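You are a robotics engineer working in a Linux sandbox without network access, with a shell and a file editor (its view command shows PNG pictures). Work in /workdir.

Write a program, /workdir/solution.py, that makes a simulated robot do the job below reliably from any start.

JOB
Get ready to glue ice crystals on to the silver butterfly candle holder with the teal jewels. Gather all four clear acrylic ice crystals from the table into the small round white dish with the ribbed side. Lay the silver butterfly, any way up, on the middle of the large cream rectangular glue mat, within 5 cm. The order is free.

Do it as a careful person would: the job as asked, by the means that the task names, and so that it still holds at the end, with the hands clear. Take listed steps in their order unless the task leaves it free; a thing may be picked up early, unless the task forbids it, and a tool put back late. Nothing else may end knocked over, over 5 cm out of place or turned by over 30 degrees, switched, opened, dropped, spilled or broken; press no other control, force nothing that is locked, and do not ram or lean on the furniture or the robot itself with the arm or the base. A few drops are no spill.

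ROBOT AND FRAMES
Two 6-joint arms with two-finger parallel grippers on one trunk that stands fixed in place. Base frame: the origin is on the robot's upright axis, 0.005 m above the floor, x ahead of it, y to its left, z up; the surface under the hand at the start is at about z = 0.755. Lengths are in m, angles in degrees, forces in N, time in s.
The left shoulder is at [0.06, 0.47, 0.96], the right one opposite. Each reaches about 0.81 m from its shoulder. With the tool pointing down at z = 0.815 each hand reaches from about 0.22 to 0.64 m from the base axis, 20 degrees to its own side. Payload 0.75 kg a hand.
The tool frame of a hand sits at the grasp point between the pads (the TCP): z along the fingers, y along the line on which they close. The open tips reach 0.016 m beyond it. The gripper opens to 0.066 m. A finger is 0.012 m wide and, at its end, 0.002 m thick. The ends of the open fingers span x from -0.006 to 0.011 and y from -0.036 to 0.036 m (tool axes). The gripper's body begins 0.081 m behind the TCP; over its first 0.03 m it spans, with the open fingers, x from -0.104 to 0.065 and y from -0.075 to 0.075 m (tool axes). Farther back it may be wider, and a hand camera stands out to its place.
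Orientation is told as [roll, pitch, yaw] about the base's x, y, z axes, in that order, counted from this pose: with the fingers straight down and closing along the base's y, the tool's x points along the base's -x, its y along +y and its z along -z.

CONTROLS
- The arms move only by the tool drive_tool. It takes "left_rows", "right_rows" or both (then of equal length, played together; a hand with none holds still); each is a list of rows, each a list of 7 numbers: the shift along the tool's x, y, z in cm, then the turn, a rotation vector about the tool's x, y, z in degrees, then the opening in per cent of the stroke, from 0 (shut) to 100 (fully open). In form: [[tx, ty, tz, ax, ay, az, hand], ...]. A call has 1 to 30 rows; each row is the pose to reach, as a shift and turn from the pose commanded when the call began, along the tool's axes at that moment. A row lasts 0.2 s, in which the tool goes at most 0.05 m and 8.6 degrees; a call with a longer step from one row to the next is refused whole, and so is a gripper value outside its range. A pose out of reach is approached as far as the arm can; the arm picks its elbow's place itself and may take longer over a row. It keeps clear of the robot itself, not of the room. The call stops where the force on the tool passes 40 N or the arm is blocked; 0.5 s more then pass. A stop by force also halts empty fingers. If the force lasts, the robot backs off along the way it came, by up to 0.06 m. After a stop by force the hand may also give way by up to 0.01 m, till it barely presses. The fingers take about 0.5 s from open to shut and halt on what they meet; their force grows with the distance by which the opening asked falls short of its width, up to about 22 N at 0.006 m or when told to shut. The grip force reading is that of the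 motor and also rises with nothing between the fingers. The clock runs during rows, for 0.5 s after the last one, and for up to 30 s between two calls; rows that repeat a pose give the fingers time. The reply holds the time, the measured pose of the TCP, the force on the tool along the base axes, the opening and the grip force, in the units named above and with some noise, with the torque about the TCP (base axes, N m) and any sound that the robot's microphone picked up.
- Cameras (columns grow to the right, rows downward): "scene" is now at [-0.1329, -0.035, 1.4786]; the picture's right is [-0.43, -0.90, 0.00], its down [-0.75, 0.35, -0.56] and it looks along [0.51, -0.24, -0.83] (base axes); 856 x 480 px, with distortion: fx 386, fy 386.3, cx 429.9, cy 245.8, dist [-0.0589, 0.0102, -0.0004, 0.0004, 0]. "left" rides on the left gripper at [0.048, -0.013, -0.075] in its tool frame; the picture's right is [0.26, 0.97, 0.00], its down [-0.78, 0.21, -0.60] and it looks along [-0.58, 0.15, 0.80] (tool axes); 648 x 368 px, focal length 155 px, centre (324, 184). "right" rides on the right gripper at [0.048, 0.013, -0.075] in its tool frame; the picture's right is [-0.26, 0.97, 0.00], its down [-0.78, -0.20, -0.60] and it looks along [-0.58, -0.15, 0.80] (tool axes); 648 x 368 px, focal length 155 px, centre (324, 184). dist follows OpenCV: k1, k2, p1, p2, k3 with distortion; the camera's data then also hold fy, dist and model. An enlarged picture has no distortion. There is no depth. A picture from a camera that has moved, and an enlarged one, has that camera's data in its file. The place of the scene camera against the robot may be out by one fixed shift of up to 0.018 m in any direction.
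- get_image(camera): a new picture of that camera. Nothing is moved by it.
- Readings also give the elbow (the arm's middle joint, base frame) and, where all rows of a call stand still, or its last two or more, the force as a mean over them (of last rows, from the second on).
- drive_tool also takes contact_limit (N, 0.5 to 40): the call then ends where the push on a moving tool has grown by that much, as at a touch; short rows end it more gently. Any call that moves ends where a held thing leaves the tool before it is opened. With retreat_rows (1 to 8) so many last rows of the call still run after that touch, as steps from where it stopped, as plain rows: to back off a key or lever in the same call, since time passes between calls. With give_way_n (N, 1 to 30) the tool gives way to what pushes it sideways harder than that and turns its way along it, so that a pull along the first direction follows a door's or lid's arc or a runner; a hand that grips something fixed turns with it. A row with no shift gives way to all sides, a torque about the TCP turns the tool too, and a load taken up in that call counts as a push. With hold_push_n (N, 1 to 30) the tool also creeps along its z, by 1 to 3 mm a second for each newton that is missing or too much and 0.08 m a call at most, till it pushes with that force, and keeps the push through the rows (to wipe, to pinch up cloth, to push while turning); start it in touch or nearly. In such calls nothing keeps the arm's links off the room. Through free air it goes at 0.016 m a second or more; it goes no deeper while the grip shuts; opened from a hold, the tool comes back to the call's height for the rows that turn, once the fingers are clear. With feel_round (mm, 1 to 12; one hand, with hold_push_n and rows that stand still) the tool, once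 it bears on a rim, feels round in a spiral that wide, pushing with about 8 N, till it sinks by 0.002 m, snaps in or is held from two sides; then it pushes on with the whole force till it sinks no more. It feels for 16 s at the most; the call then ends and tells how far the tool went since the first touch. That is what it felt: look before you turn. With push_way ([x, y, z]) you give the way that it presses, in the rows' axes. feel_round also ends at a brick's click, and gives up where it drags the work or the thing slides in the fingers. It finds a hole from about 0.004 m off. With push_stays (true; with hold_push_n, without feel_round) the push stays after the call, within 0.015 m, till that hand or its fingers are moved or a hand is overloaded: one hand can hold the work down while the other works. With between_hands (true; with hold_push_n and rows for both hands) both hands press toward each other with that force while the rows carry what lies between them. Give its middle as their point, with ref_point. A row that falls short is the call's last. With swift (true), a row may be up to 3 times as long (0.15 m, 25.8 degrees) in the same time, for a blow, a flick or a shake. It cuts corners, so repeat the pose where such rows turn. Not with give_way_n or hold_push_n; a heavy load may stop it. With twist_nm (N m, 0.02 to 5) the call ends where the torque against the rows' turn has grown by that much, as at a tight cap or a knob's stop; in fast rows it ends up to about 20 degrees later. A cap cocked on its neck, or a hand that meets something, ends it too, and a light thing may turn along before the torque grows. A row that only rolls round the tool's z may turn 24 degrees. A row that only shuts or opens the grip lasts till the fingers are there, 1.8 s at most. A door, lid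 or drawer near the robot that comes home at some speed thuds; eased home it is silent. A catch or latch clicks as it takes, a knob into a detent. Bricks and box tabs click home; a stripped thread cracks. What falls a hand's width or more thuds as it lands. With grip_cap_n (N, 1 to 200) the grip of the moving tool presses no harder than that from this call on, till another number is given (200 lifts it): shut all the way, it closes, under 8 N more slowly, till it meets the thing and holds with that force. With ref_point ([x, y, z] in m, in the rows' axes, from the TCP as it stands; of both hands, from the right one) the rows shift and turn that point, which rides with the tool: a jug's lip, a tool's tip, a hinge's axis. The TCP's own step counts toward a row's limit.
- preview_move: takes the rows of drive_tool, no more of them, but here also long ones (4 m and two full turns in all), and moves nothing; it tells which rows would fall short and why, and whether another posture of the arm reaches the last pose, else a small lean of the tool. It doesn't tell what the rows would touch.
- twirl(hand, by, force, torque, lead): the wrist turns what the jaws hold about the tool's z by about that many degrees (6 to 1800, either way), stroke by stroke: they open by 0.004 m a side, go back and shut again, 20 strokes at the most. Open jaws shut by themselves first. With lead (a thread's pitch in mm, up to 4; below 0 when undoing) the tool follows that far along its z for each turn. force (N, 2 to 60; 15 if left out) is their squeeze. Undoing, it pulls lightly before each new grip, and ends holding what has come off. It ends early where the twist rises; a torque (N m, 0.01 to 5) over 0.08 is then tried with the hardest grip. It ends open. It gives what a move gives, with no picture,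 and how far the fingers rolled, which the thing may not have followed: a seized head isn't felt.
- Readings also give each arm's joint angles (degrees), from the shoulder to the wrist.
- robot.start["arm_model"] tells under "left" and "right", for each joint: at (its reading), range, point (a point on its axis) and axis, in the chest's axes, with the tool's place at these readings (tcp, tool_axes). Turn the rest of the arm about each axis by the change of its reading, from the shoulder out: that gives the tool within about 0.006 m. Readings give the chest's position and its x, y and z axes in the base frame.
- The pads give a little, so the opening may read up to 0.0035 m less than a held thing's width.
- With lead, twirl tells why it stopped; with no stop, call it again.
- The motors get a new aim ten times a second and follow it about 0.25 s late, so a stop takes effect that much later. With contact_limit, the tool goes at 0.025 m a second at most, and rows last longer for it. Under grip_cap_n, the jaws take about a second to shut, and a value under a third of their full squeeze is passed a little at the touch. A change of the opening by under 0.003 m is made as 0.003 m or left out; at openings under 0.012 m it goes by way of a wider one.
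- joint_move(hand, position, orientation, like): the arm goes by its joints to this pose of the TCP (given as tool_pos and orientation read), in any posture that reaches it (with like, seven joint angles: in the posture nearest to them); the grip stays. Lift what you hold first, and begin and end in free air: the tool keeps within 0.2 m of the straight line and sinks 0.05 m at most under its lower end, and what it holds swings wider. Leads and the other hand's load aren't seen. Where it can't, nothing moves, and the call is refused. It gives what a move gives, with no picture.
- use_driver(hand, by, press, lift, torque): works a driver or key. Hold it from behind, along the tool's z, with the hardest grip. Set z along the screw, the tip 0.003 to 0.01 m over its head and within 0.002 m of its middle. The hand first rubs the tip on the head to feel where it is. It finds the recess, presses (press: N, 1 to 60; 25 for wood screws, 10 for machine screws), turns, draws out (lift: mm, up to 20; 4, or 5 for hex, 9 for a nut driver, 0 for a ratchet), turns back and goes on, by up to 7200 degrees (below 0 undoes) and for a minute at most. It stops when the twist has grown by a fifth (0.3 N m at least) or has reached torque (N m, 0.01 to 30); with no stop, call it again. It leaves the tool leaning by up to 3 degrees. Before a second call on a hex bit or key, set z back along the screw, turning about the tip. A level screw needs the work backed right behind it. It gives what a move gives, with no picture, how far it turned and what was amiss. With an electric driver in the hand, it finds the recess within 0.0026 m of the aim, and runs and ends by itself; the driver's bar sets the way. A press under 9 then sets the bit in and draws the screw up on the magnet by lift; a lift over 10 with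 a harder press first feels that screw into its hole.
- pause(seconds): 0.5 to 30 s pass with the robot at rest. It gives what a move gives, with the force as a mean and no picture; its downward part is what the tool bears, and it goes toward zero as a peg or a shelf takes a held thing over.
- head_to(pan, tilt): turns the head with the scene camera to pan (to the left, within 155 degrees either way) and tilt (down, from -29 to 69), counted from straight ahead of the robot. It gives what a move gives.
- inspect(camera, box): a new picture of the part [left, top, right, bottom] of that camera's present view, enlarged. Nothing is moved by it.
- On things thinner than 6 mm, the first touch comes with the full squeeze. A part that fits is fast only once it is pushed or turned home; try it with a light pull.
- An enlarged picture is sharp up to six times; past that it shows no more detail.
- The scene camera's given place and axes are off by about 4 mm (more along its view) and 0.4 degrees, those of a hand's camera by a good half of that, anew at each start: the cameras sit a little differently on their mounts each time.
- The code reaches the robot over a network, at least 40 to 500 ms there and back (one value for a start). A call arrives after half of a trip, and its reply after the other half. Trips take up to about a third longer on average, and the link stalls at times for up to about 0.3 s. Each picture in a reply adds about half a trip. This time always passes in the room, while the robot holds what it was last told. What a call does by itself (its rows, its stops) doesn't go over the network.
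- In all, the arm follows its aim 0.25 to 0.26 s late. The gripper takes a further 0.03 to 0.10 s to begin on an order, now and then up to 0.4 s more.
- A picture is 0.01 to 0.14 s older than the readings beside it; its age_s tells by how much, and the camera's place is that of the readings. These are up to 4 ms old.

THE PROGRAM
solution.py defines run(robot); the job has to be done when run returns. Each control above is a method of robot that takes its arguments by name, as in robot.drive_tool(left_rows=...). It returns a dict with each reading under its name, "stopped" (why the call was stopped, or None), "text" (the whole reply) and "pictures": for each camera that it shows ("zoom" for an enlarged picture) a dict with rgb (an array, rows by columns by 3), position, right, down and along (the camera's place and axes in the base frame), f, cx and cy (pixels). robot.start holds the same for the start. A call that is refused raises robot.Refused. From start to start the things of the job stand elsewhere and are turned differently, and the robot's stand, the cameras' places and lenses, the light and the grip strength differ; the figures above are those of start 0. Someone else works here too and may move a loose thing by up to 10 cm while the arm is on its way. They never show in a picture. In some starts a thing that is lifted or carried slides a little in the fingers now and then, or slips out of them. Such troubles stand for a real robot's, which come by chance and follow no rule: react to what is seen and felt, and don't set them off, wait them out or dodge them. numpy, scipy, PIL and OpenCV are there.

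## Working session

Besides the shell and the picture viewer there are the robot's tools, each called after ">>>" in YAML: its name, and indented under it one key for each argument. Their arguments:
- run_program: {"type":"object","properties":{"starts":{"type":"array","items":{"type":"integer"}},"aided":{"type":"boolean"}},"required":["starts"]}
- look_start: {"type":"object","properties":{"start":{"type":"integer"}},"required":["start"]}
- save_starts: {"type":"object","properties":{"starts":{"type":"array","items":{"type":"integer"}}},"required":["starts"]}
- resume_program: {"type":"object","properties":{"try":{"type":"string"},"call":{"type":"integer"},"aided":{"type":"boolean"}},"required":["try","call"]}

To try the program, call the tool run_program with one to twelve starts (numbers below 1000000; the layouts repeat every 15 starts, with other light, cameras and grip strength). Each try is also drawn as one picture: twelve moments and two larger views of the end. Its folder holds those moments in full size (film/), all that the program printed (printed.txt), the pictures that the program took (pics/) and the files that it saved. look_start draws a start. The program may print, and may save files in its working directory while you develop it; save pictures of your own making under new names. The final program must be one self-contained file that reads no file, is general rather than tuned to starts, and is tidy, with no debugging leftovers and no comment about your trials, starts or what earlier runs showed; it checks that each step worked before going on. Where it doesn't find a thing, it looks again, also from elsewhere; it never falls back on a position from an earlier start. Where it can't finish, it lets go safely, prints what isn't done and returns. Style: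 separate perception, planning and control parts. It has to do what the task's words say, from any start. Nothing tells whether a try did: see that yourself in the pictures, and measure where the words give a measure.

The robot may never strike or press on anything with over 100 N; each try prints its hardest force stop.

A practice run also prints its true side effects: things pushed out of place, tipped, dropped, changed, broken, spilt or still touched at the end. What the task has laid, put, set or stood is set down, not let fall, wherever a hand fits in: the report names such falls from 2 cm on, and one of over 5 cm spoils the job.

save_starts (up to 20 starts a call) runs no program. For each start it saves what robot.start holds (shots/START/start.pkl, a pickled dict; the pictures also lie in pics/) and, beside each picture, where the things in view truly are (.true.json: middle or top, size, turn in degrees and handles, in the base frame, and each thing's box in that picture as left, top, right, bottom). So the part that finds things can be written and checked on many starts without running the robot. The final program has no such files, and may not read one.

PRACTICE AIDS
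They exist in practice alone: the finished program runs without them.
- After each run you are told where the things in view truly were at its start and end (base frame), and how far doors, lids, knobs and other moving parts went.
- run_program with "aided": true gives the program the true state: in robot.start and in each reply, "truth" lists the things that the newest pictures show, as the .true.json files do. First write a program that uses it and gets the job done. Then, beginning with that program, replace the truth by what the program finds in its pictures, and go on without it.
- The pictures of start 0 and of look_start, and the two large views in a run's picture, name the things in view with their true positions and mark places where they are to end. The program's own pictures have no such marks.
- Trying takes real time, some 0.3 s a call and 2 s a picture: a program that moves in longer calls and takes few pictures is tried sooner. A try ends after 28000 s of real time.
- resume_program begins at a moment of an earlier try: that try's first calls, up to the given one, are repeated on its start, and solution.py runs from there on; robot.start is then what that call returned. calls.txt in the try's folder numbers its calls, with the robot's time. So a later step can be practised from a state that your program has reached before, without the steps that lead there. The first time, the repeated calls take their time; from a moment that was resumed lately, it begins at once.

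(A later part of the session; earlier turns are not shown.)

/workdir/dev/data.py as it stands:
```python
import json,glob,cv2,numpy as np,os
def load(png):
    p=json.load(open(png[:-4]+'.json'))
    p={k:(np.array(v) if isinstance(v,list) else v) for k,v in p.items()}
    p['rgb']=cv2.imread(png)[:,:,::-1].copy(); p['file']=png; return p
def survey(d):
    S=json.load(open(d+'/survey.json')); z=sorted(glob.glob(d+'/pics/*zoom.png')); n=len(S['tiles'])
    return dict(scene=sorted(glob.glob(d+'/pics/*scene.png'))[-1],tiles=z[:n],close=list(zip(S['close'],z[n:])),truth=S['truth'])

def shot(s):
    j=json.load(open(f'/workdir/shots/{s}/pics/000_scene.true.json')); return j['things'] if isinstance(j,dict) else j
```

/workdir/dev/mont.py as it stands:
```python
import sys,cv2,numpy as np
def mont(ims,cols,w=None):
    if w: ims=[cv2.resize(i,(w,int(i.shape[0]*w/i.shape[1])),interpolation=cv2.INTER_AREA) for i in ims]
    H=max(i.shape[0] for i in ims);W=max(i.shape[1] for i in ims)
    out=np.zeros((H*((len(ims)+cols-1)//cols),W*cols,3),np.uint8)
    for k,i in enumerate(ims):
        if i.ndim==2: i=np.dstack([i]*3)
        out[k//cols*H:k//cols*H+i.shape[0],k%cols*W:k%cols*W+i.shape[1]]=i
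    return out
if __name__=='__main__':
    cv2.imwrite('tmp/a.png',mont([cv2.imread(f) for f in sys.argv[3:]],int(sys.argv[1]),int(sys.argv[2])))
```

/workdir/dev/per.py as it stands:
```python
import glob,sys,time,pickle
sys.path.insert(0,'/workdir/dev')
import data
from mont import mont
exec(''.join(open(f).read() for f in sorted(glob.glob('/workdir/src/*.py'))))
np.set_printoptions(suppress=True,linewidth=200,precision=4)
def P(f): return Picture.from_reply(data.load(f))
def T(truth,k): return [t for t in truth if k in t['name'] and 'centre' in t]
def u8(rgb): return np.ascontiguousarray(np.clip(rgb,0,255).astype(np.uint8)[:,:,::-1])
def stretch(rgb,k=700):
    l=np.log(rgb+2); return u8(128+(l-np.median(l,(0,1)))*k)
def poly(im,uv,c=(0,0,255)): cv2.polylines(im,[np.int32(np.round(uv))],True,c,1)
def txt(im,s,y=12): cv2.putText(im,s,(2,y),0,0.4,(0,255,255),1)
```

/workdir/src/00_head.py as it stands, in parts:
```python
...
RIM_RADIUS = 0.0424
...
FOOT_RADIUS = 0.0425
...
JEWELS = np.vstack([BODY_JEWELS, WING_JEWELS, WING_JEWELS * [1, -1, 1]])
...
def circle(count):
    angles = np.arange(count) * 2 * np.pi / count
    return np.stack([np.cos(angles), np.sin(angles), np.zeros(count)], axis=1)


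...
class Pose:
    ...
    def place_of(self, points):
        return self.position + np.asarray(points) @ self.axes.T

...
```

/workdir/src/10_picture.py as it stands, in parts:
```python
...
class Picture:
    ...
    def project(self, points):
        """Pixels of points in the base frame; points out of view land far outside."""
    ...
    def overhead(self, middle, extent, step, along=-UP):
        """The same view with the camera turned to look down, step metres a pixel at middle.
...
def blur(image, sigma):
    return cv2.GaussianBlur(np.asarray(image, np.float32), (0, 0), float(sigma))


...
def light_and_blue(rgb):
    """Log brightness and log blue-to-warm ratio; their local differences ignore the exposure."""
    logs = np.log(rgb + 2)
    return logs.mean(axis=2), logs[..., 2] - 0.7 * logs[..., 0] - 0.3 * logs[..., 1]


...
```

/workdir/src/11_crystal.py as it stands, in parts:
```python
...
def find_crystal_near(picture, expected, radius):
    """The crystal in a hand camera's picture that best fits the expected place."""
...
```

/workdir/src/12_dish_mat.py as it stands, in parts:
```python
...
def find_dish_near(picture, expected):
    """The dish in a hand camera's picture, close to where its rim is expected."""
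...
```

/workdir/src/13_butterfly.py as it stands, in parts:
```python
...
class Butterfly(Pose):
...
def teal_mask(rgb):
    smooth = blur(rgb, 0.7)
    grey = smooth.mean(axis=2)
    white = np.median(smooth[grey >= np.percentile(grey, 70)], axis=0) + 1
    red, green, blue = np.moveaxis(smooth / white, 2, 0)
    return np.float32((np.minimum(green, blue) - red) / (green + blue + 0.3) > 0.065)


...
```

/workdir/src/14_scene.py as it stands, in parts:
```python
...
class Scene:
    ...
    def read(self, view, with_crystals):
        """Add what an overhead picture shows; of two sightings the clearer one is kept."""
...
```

View /workdir/runs/010_start1/film.png

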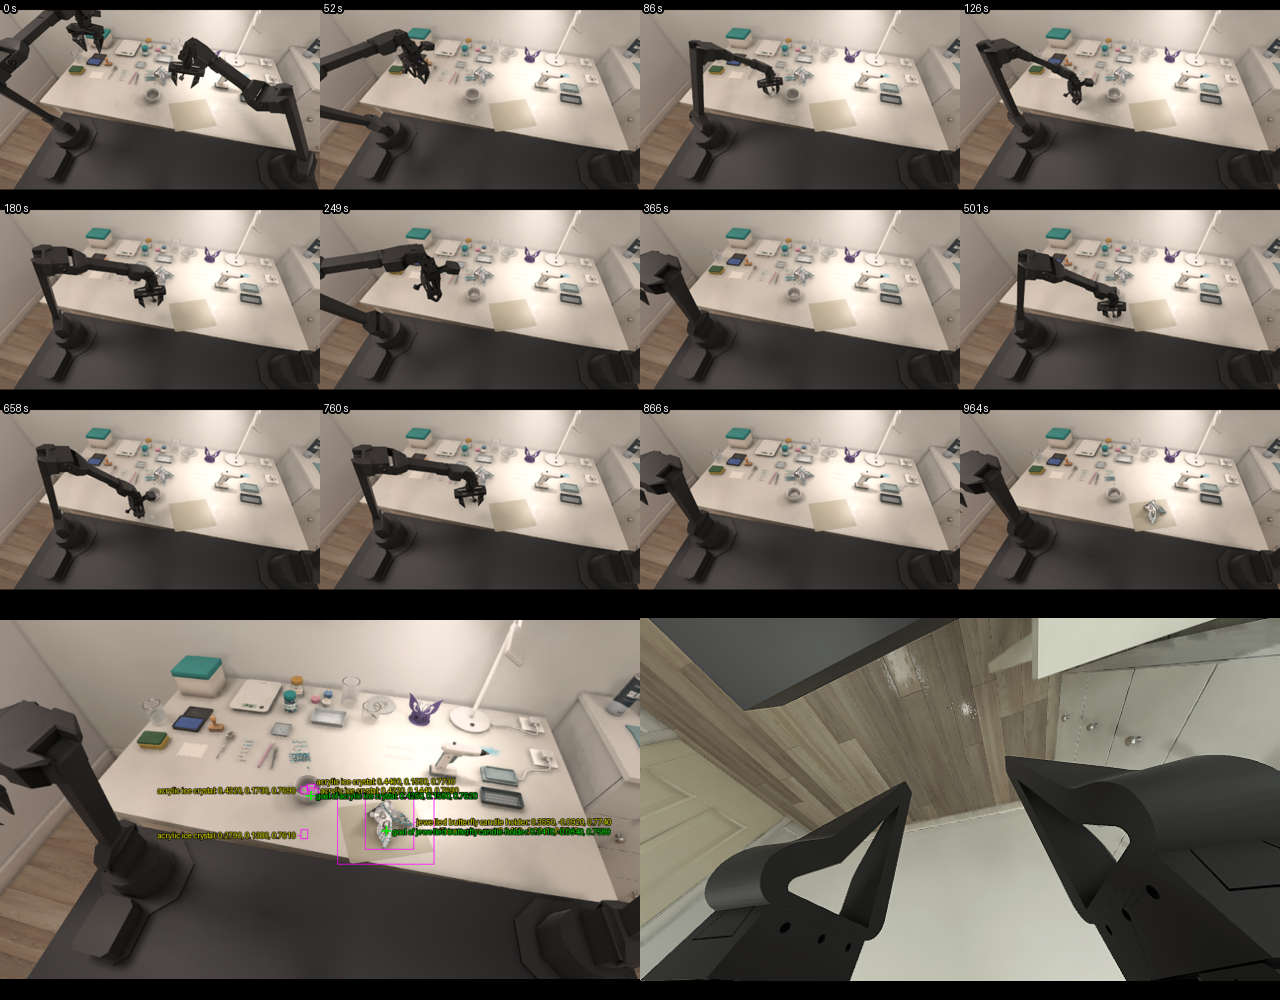

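```bash
cd /workdir && cat >> dev/per.py <<'E'
def seen(pattern,kind):
    for d in sorted(glob.glob('/workdir/runs/'+pattern)):
        try: S=pickle.load(open(d+'/seen.pkl','rb'))
        except FileNotFoundError: continue
        for e in S:
            if e['kind']==kind:
                f=glob.glob(d+'/pics/%03d_zoom.png'%e['call'])
                if f: yield dict(e,file=f[0],tag=d.split('/')[-1].replace('start','')+':%d'%e['call'],dir=d)
def pic(e): return replace(P(e['file']),position=e['position'])
E
cat > dev/v1.py <<'E'
from per import *
A=[]
for e in list(seen('010*','crystal')):
    p=pic(e); c=find_crystal_near(p,e['expected'],e['radius'])
    if not c and sum(a[0]==e['dir'] for a in A)<2: A.append((e['dir'],u8(p.rgb)))
A=[a[1] for a in A]
for e in list(seen('010*','dish'))[:8]:
    p=pic(e); d=find_dish_near(p,e['expected']); im=u8(p.rgb); txt(im,e['tag'])
    if d: poly(im,p.project(d.rim+RIM_RADIUS*circle(60)))
    A.append(im)
for e in [x for i,x in enumerate(seen('010*','butterfly')) if i in (1,2,4,8)]:
    p=pic(e); im=u8(p.rgb); b=Butterfly(*e['found']); txt(im,e['tag']); poly(im,p.project(b.place_of(FOOT_RADIUS*circle(60))))
    for u in p.project(b.place_of(JEWELS)): cv2.circle(im,(int(u[0]),int(u[1])),2,(0,0,255),-1)
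    A.append(im)
cv2.imwrite('tmp/a.png',mont(A,4,480))
E
python3 dev/v1.py; ls runs/010_start1/pics | wc -l; du -sh runs; df -h . | tail -1
```

```text
528
488M	runs
/dev/vda        252G  2.4G   79G   3% /
```

View /workdir/tmp/a.png

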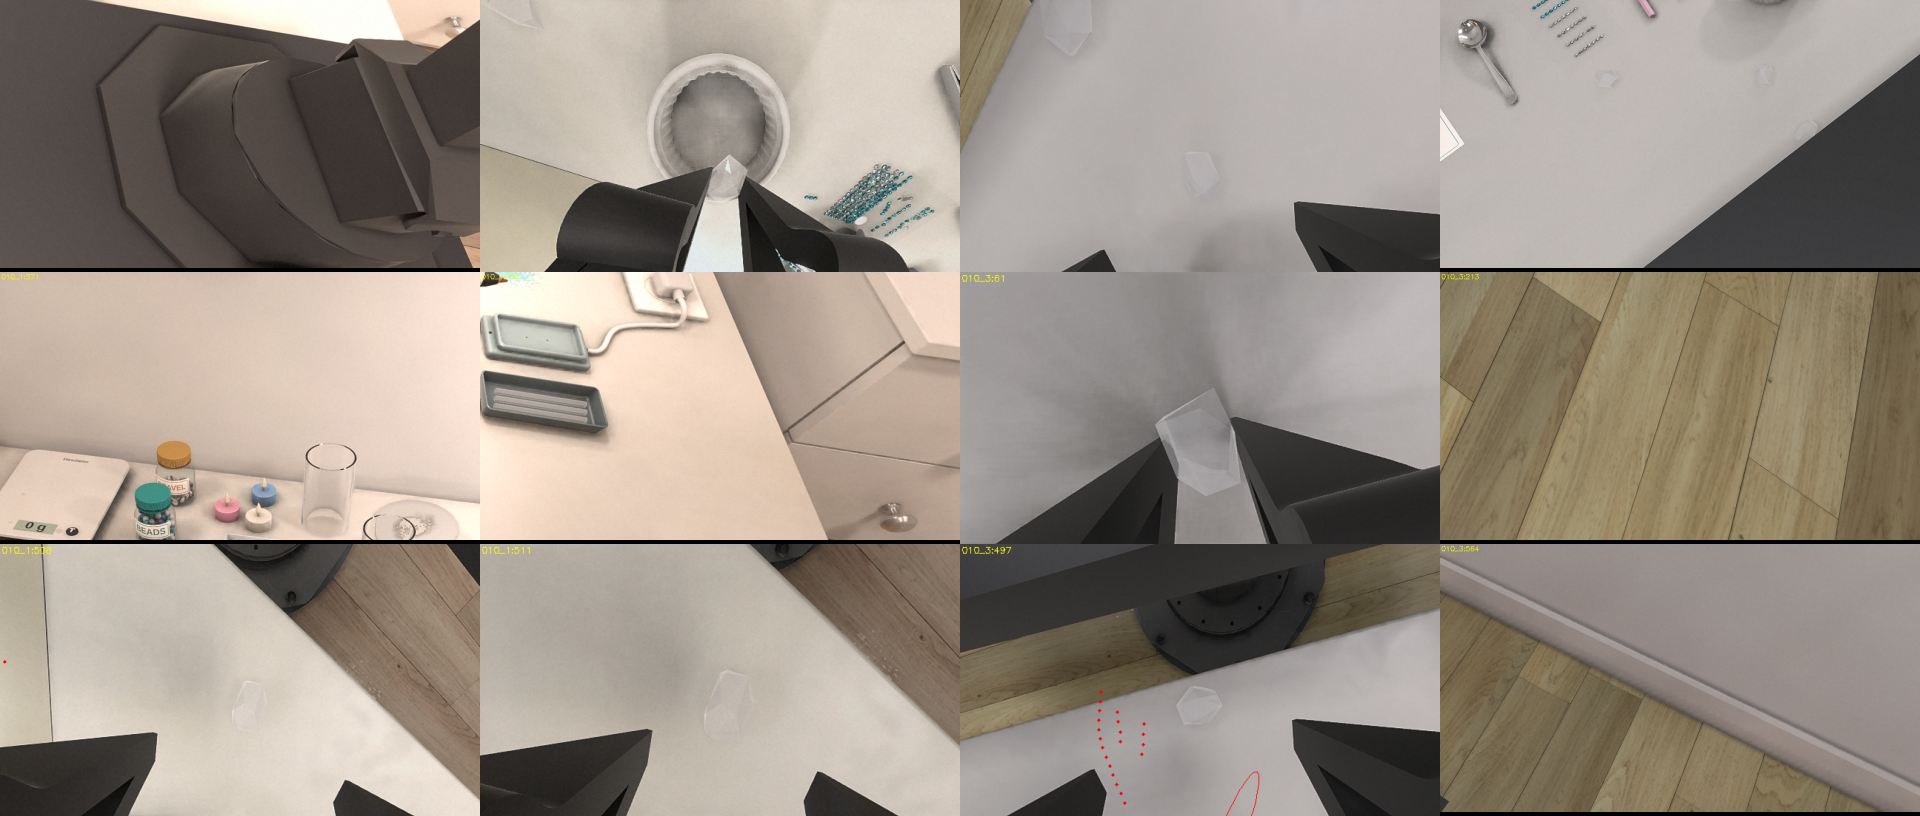

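```bash
cd /workdir && head -8 runs/010_start1/calls.txt | cut -c1-200; wc -l runs/010_start1/calls.txt; ls runs/010_start1/pics | grep png | head -40 | tr '\n' ' '; cat runs/010_start1/pics/$(ls runs/010_start1/pics | grep zoom.json | head -1); python3 -c "
import pickle
print([(e['kind'],e['call']) for e in pickle.load(open('runs/010_start1/seen.pkl','rb'))][:14])"; sed -n 20,34p runs/010_start1/calls.txt | cut -c1-100
```

```text
1 1.8 s drive_tool
2 3.0 s joint_move
3 8.1 s drive_tool
4 11.7 s drive_tool
5 12.9 s joint_move
6 19.9 s drive_tool
7 20.3 s get_image
8 20.9 s inspect
549 runs/010_start1/calls.txt
000_left.png 000_right.png 000_scene.png 009_scene.png 010_zoom.png 011_zoom.png 012_zoom.png 013_zoom.png 014_zoom.png 015_zoom.png 016_zoom.png 017_zoom.png 019_zoom.png 020_zoom.png 021_zoom.png 022_zoom.png 023_zoom.png 024_zoom.png 025_zoom.png 026_zoom.png 028_zoom.png 033_zoom.png 036_zoom.png 057_zoom.png 063_zoom.png 068_zoom.png 075_zoom.png 084_zoom.png 086_zoom.png 103_zoom.png 106_zoom.png 110_zoom.png 121_zoom.png 130_zoom.png 132_zoom.png 144_zoom.png 150_scene.png 151_zoom.png 152_zoom.png 153_zoom.png {"position": [-0.1234, 0.016, 1.4822], "right": [0.1877, -0.9822, 0.0], "down": [-0.7888, -0.1507, -0.5959], "along": [0.5853, 0.1119, -0.803], "f": 1357.9, "cx": 1633.7, "cy": 598.9, "age_s": 0.125}[('scene', 24), ('crystal', 28), ('crystal', 30), ('crystal', 47), ('hold', 52), ('dish', 55), ('dish', 61), ('crystal', 68), ('crystal', 70), ('crystal', 84), ('hold', 87), ('dish', 90), ('dish', 100), ('crystal', 107)]
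20 28.9 s inspect
21 29.6 s inspect
22 30.2 s inspect
23 30.9 s inspect
24 31.6 s inspect
25 52.0 s drive_tool
26 55.2 s drive_tool
27 56.7 s drive_tool
28 57.1 s inspect
29 59.3 s drive_tool
30 59.7 s inspect
31 61.9 s drive_tool
32 63.2 s drive_tool
33 64.6 s drive_tool
34 65.9 s drive_tool
```

```bash
cd /workdir && python3 - <<'E'
s=open('dev/per.py').read(); s=s[:s.index('def seen')]
open('dev/per.py','w').write(s+'''def files(d):
    calls=[int(l.split()[0]) for l in open(d+'/calls.txt') if l.split()[3] in('inspect','get_image')]
    F=sorted((f for f in glob.glob(d+'/pics/*.png') if '/000_' not in f),key=lambda f:int(f.split('/')[-1].split('_')[0]))
    return dict(zip(calls,F))
def seen(pattern,kind):
    for d in sorted(sum((glob.glob('/workdir/runs/'+p) for p in pattern.split()),[])):
        try: S=pickle.load(open(d+'/seen.pkl','rb'))
        except FileNotFoundError: continue
        F=files(d)
        for e in S:
            if e['kind']==kind and e['call'] in F: yield dict(e,file=F[e['call']],tag=d.split('/')[-1].replace('start','')+':%d'%e['call'],dir=d)
def pic(e): return replace(P(e['file']),position=e['position'])
''')
E
python3 dev/v1.py
```

```text
(no output)
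```

View /workdir/tmp/a.png

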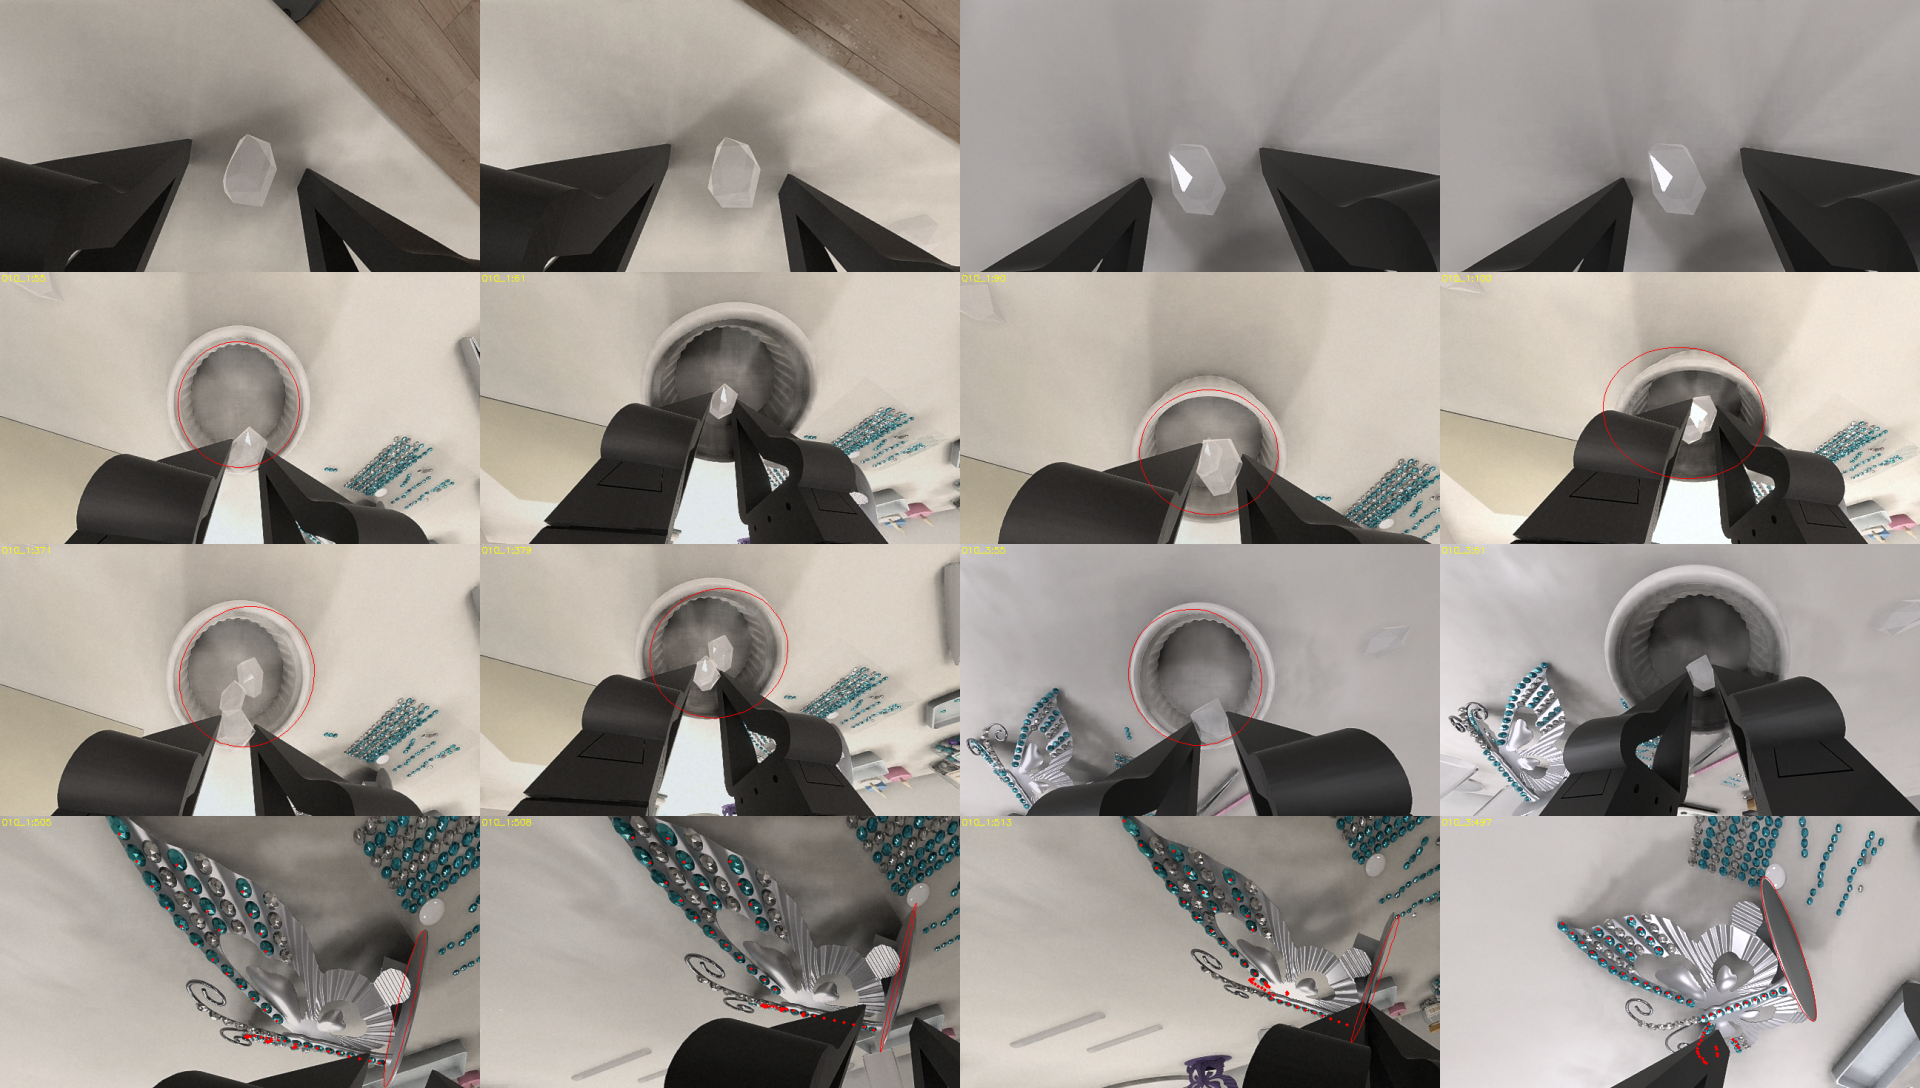

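```bash
cd /workdir && cat > dev/v2.py <<'E'
from per import *
A=[]
for e in list(seen('010*','dish'))[0:12:2]:
    p=pic(e); v=p.overhead(e['expected'],0.16,0.0005); l,b=light_and_blue(v.rgb); f=blur(l,1)-blur(l,2.8); g=np.hypot(*np.gradient(f*2))
    A.append(np.vstack([u8(v.rgb),u8(np.dstack([g*12000]*3))]))
top=mont(A,6); A=[]
for e in [x for i,x in enumerate(seen('010*','butterfly')) if i in (0,1,8,9)]:
    p=pic(e); im=u8(p.rgb); m=im.copy(); m[teal_mask(p.rgb)>0]=(0,0,255); A.append(m)
cv2.imwrite('tmp/a.png',np.vstack([top,mont(A,4,480)]))
E
python3 dev/v2.py; grep butterfly runs/010_start3/log.txt | cut -c1-200 | head -4; grep -B8 "missed" runs/010_start3/log.txt | cut -c1-200
```

```text
[497 775]   butterfly [ 0.6047 -0.2045  0.7705] 0.74 d [-0.9  0.6 -0.2] [ 5.1  0.2 -0.4] [6. 1. 1.] tip [ 88.5  20.2 -12.8] z [-0.97 -0.25  0.02] w 0.066
[499 777]   butterfly [ 0.6019 -0.1997  0.7674] 0.58 d [-3.7  3.2  0.7] [  0.7  -4.5 -10.4] [ 3.  5. -3.] tip [51.  27.3 -1.4] z [-0.91 -0.41  0.08] w 0.026
[505 784]   butterfly [ 0.6023 -0.2005  0.7646] 0.49 d [ 0.3 -0.8 -2.7] [ 0.1 -0.1  1.2] [ 3.  4. -5.] tip [37.6 17.2 -0.2] z [-0.98 -0.22  0.01] w 0.026
[505 784] SETBACK the hand's camera does not find the butterfly
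[151 235]   crystal [0.4357 0.0826 0.7587] [-1.  -0.6  0. ] 1.00 [-0.  2.  1.] tint 0.0201 eu 4.23 ug 1.81 area 505 nar 23.5 shade 0.0338 foreign 0 grain 0.00176 spread 0.00219 inn 2.44
[152 237]    move right [0.4319 0.079  0.7853] q [ 58.  66.  50. -15.  29.  23.] errs [[0.4, 0.6, 1.3]] rot [ 0.  -0.3 -0.1]
[157 243]    touch 0.004 [ 4.9  2.6  3.9 -0.3  0.3] [0.4323 0.0815 0.7726]
[158 243]   mount [1.2559 0.3193 0.5525]
[158 243]   crystal [0.4351 0.0845 0.7635] [-9.5 -7.4  0. ] 0.11 [-9. -3.  5.] tint 0.0203 eu 3.21 ug 2.62 area 355 nar 20.8 shade 0.148 foreign 0.156 grain 0.00338 spread 0.00422 inn 1.98
[163 249]    move right [0.4228 0.0742 0.7741] q [ 59.  66.  54. -17.  26.  26.] errs [[1.0, -0.0, 1.4], [-1.9, -0.7, -1.6], [0.7, 0.6, 1.5], [1.4, -0.1, -0.3], [-0.2, 0.2, -0.2]] rot [ 0. -0.  0.]
[164 253]    grip 0 0.0
[166 255]    grip 0.046 0.0458
[166 255] SETBACK the fingers missed a crystal
```

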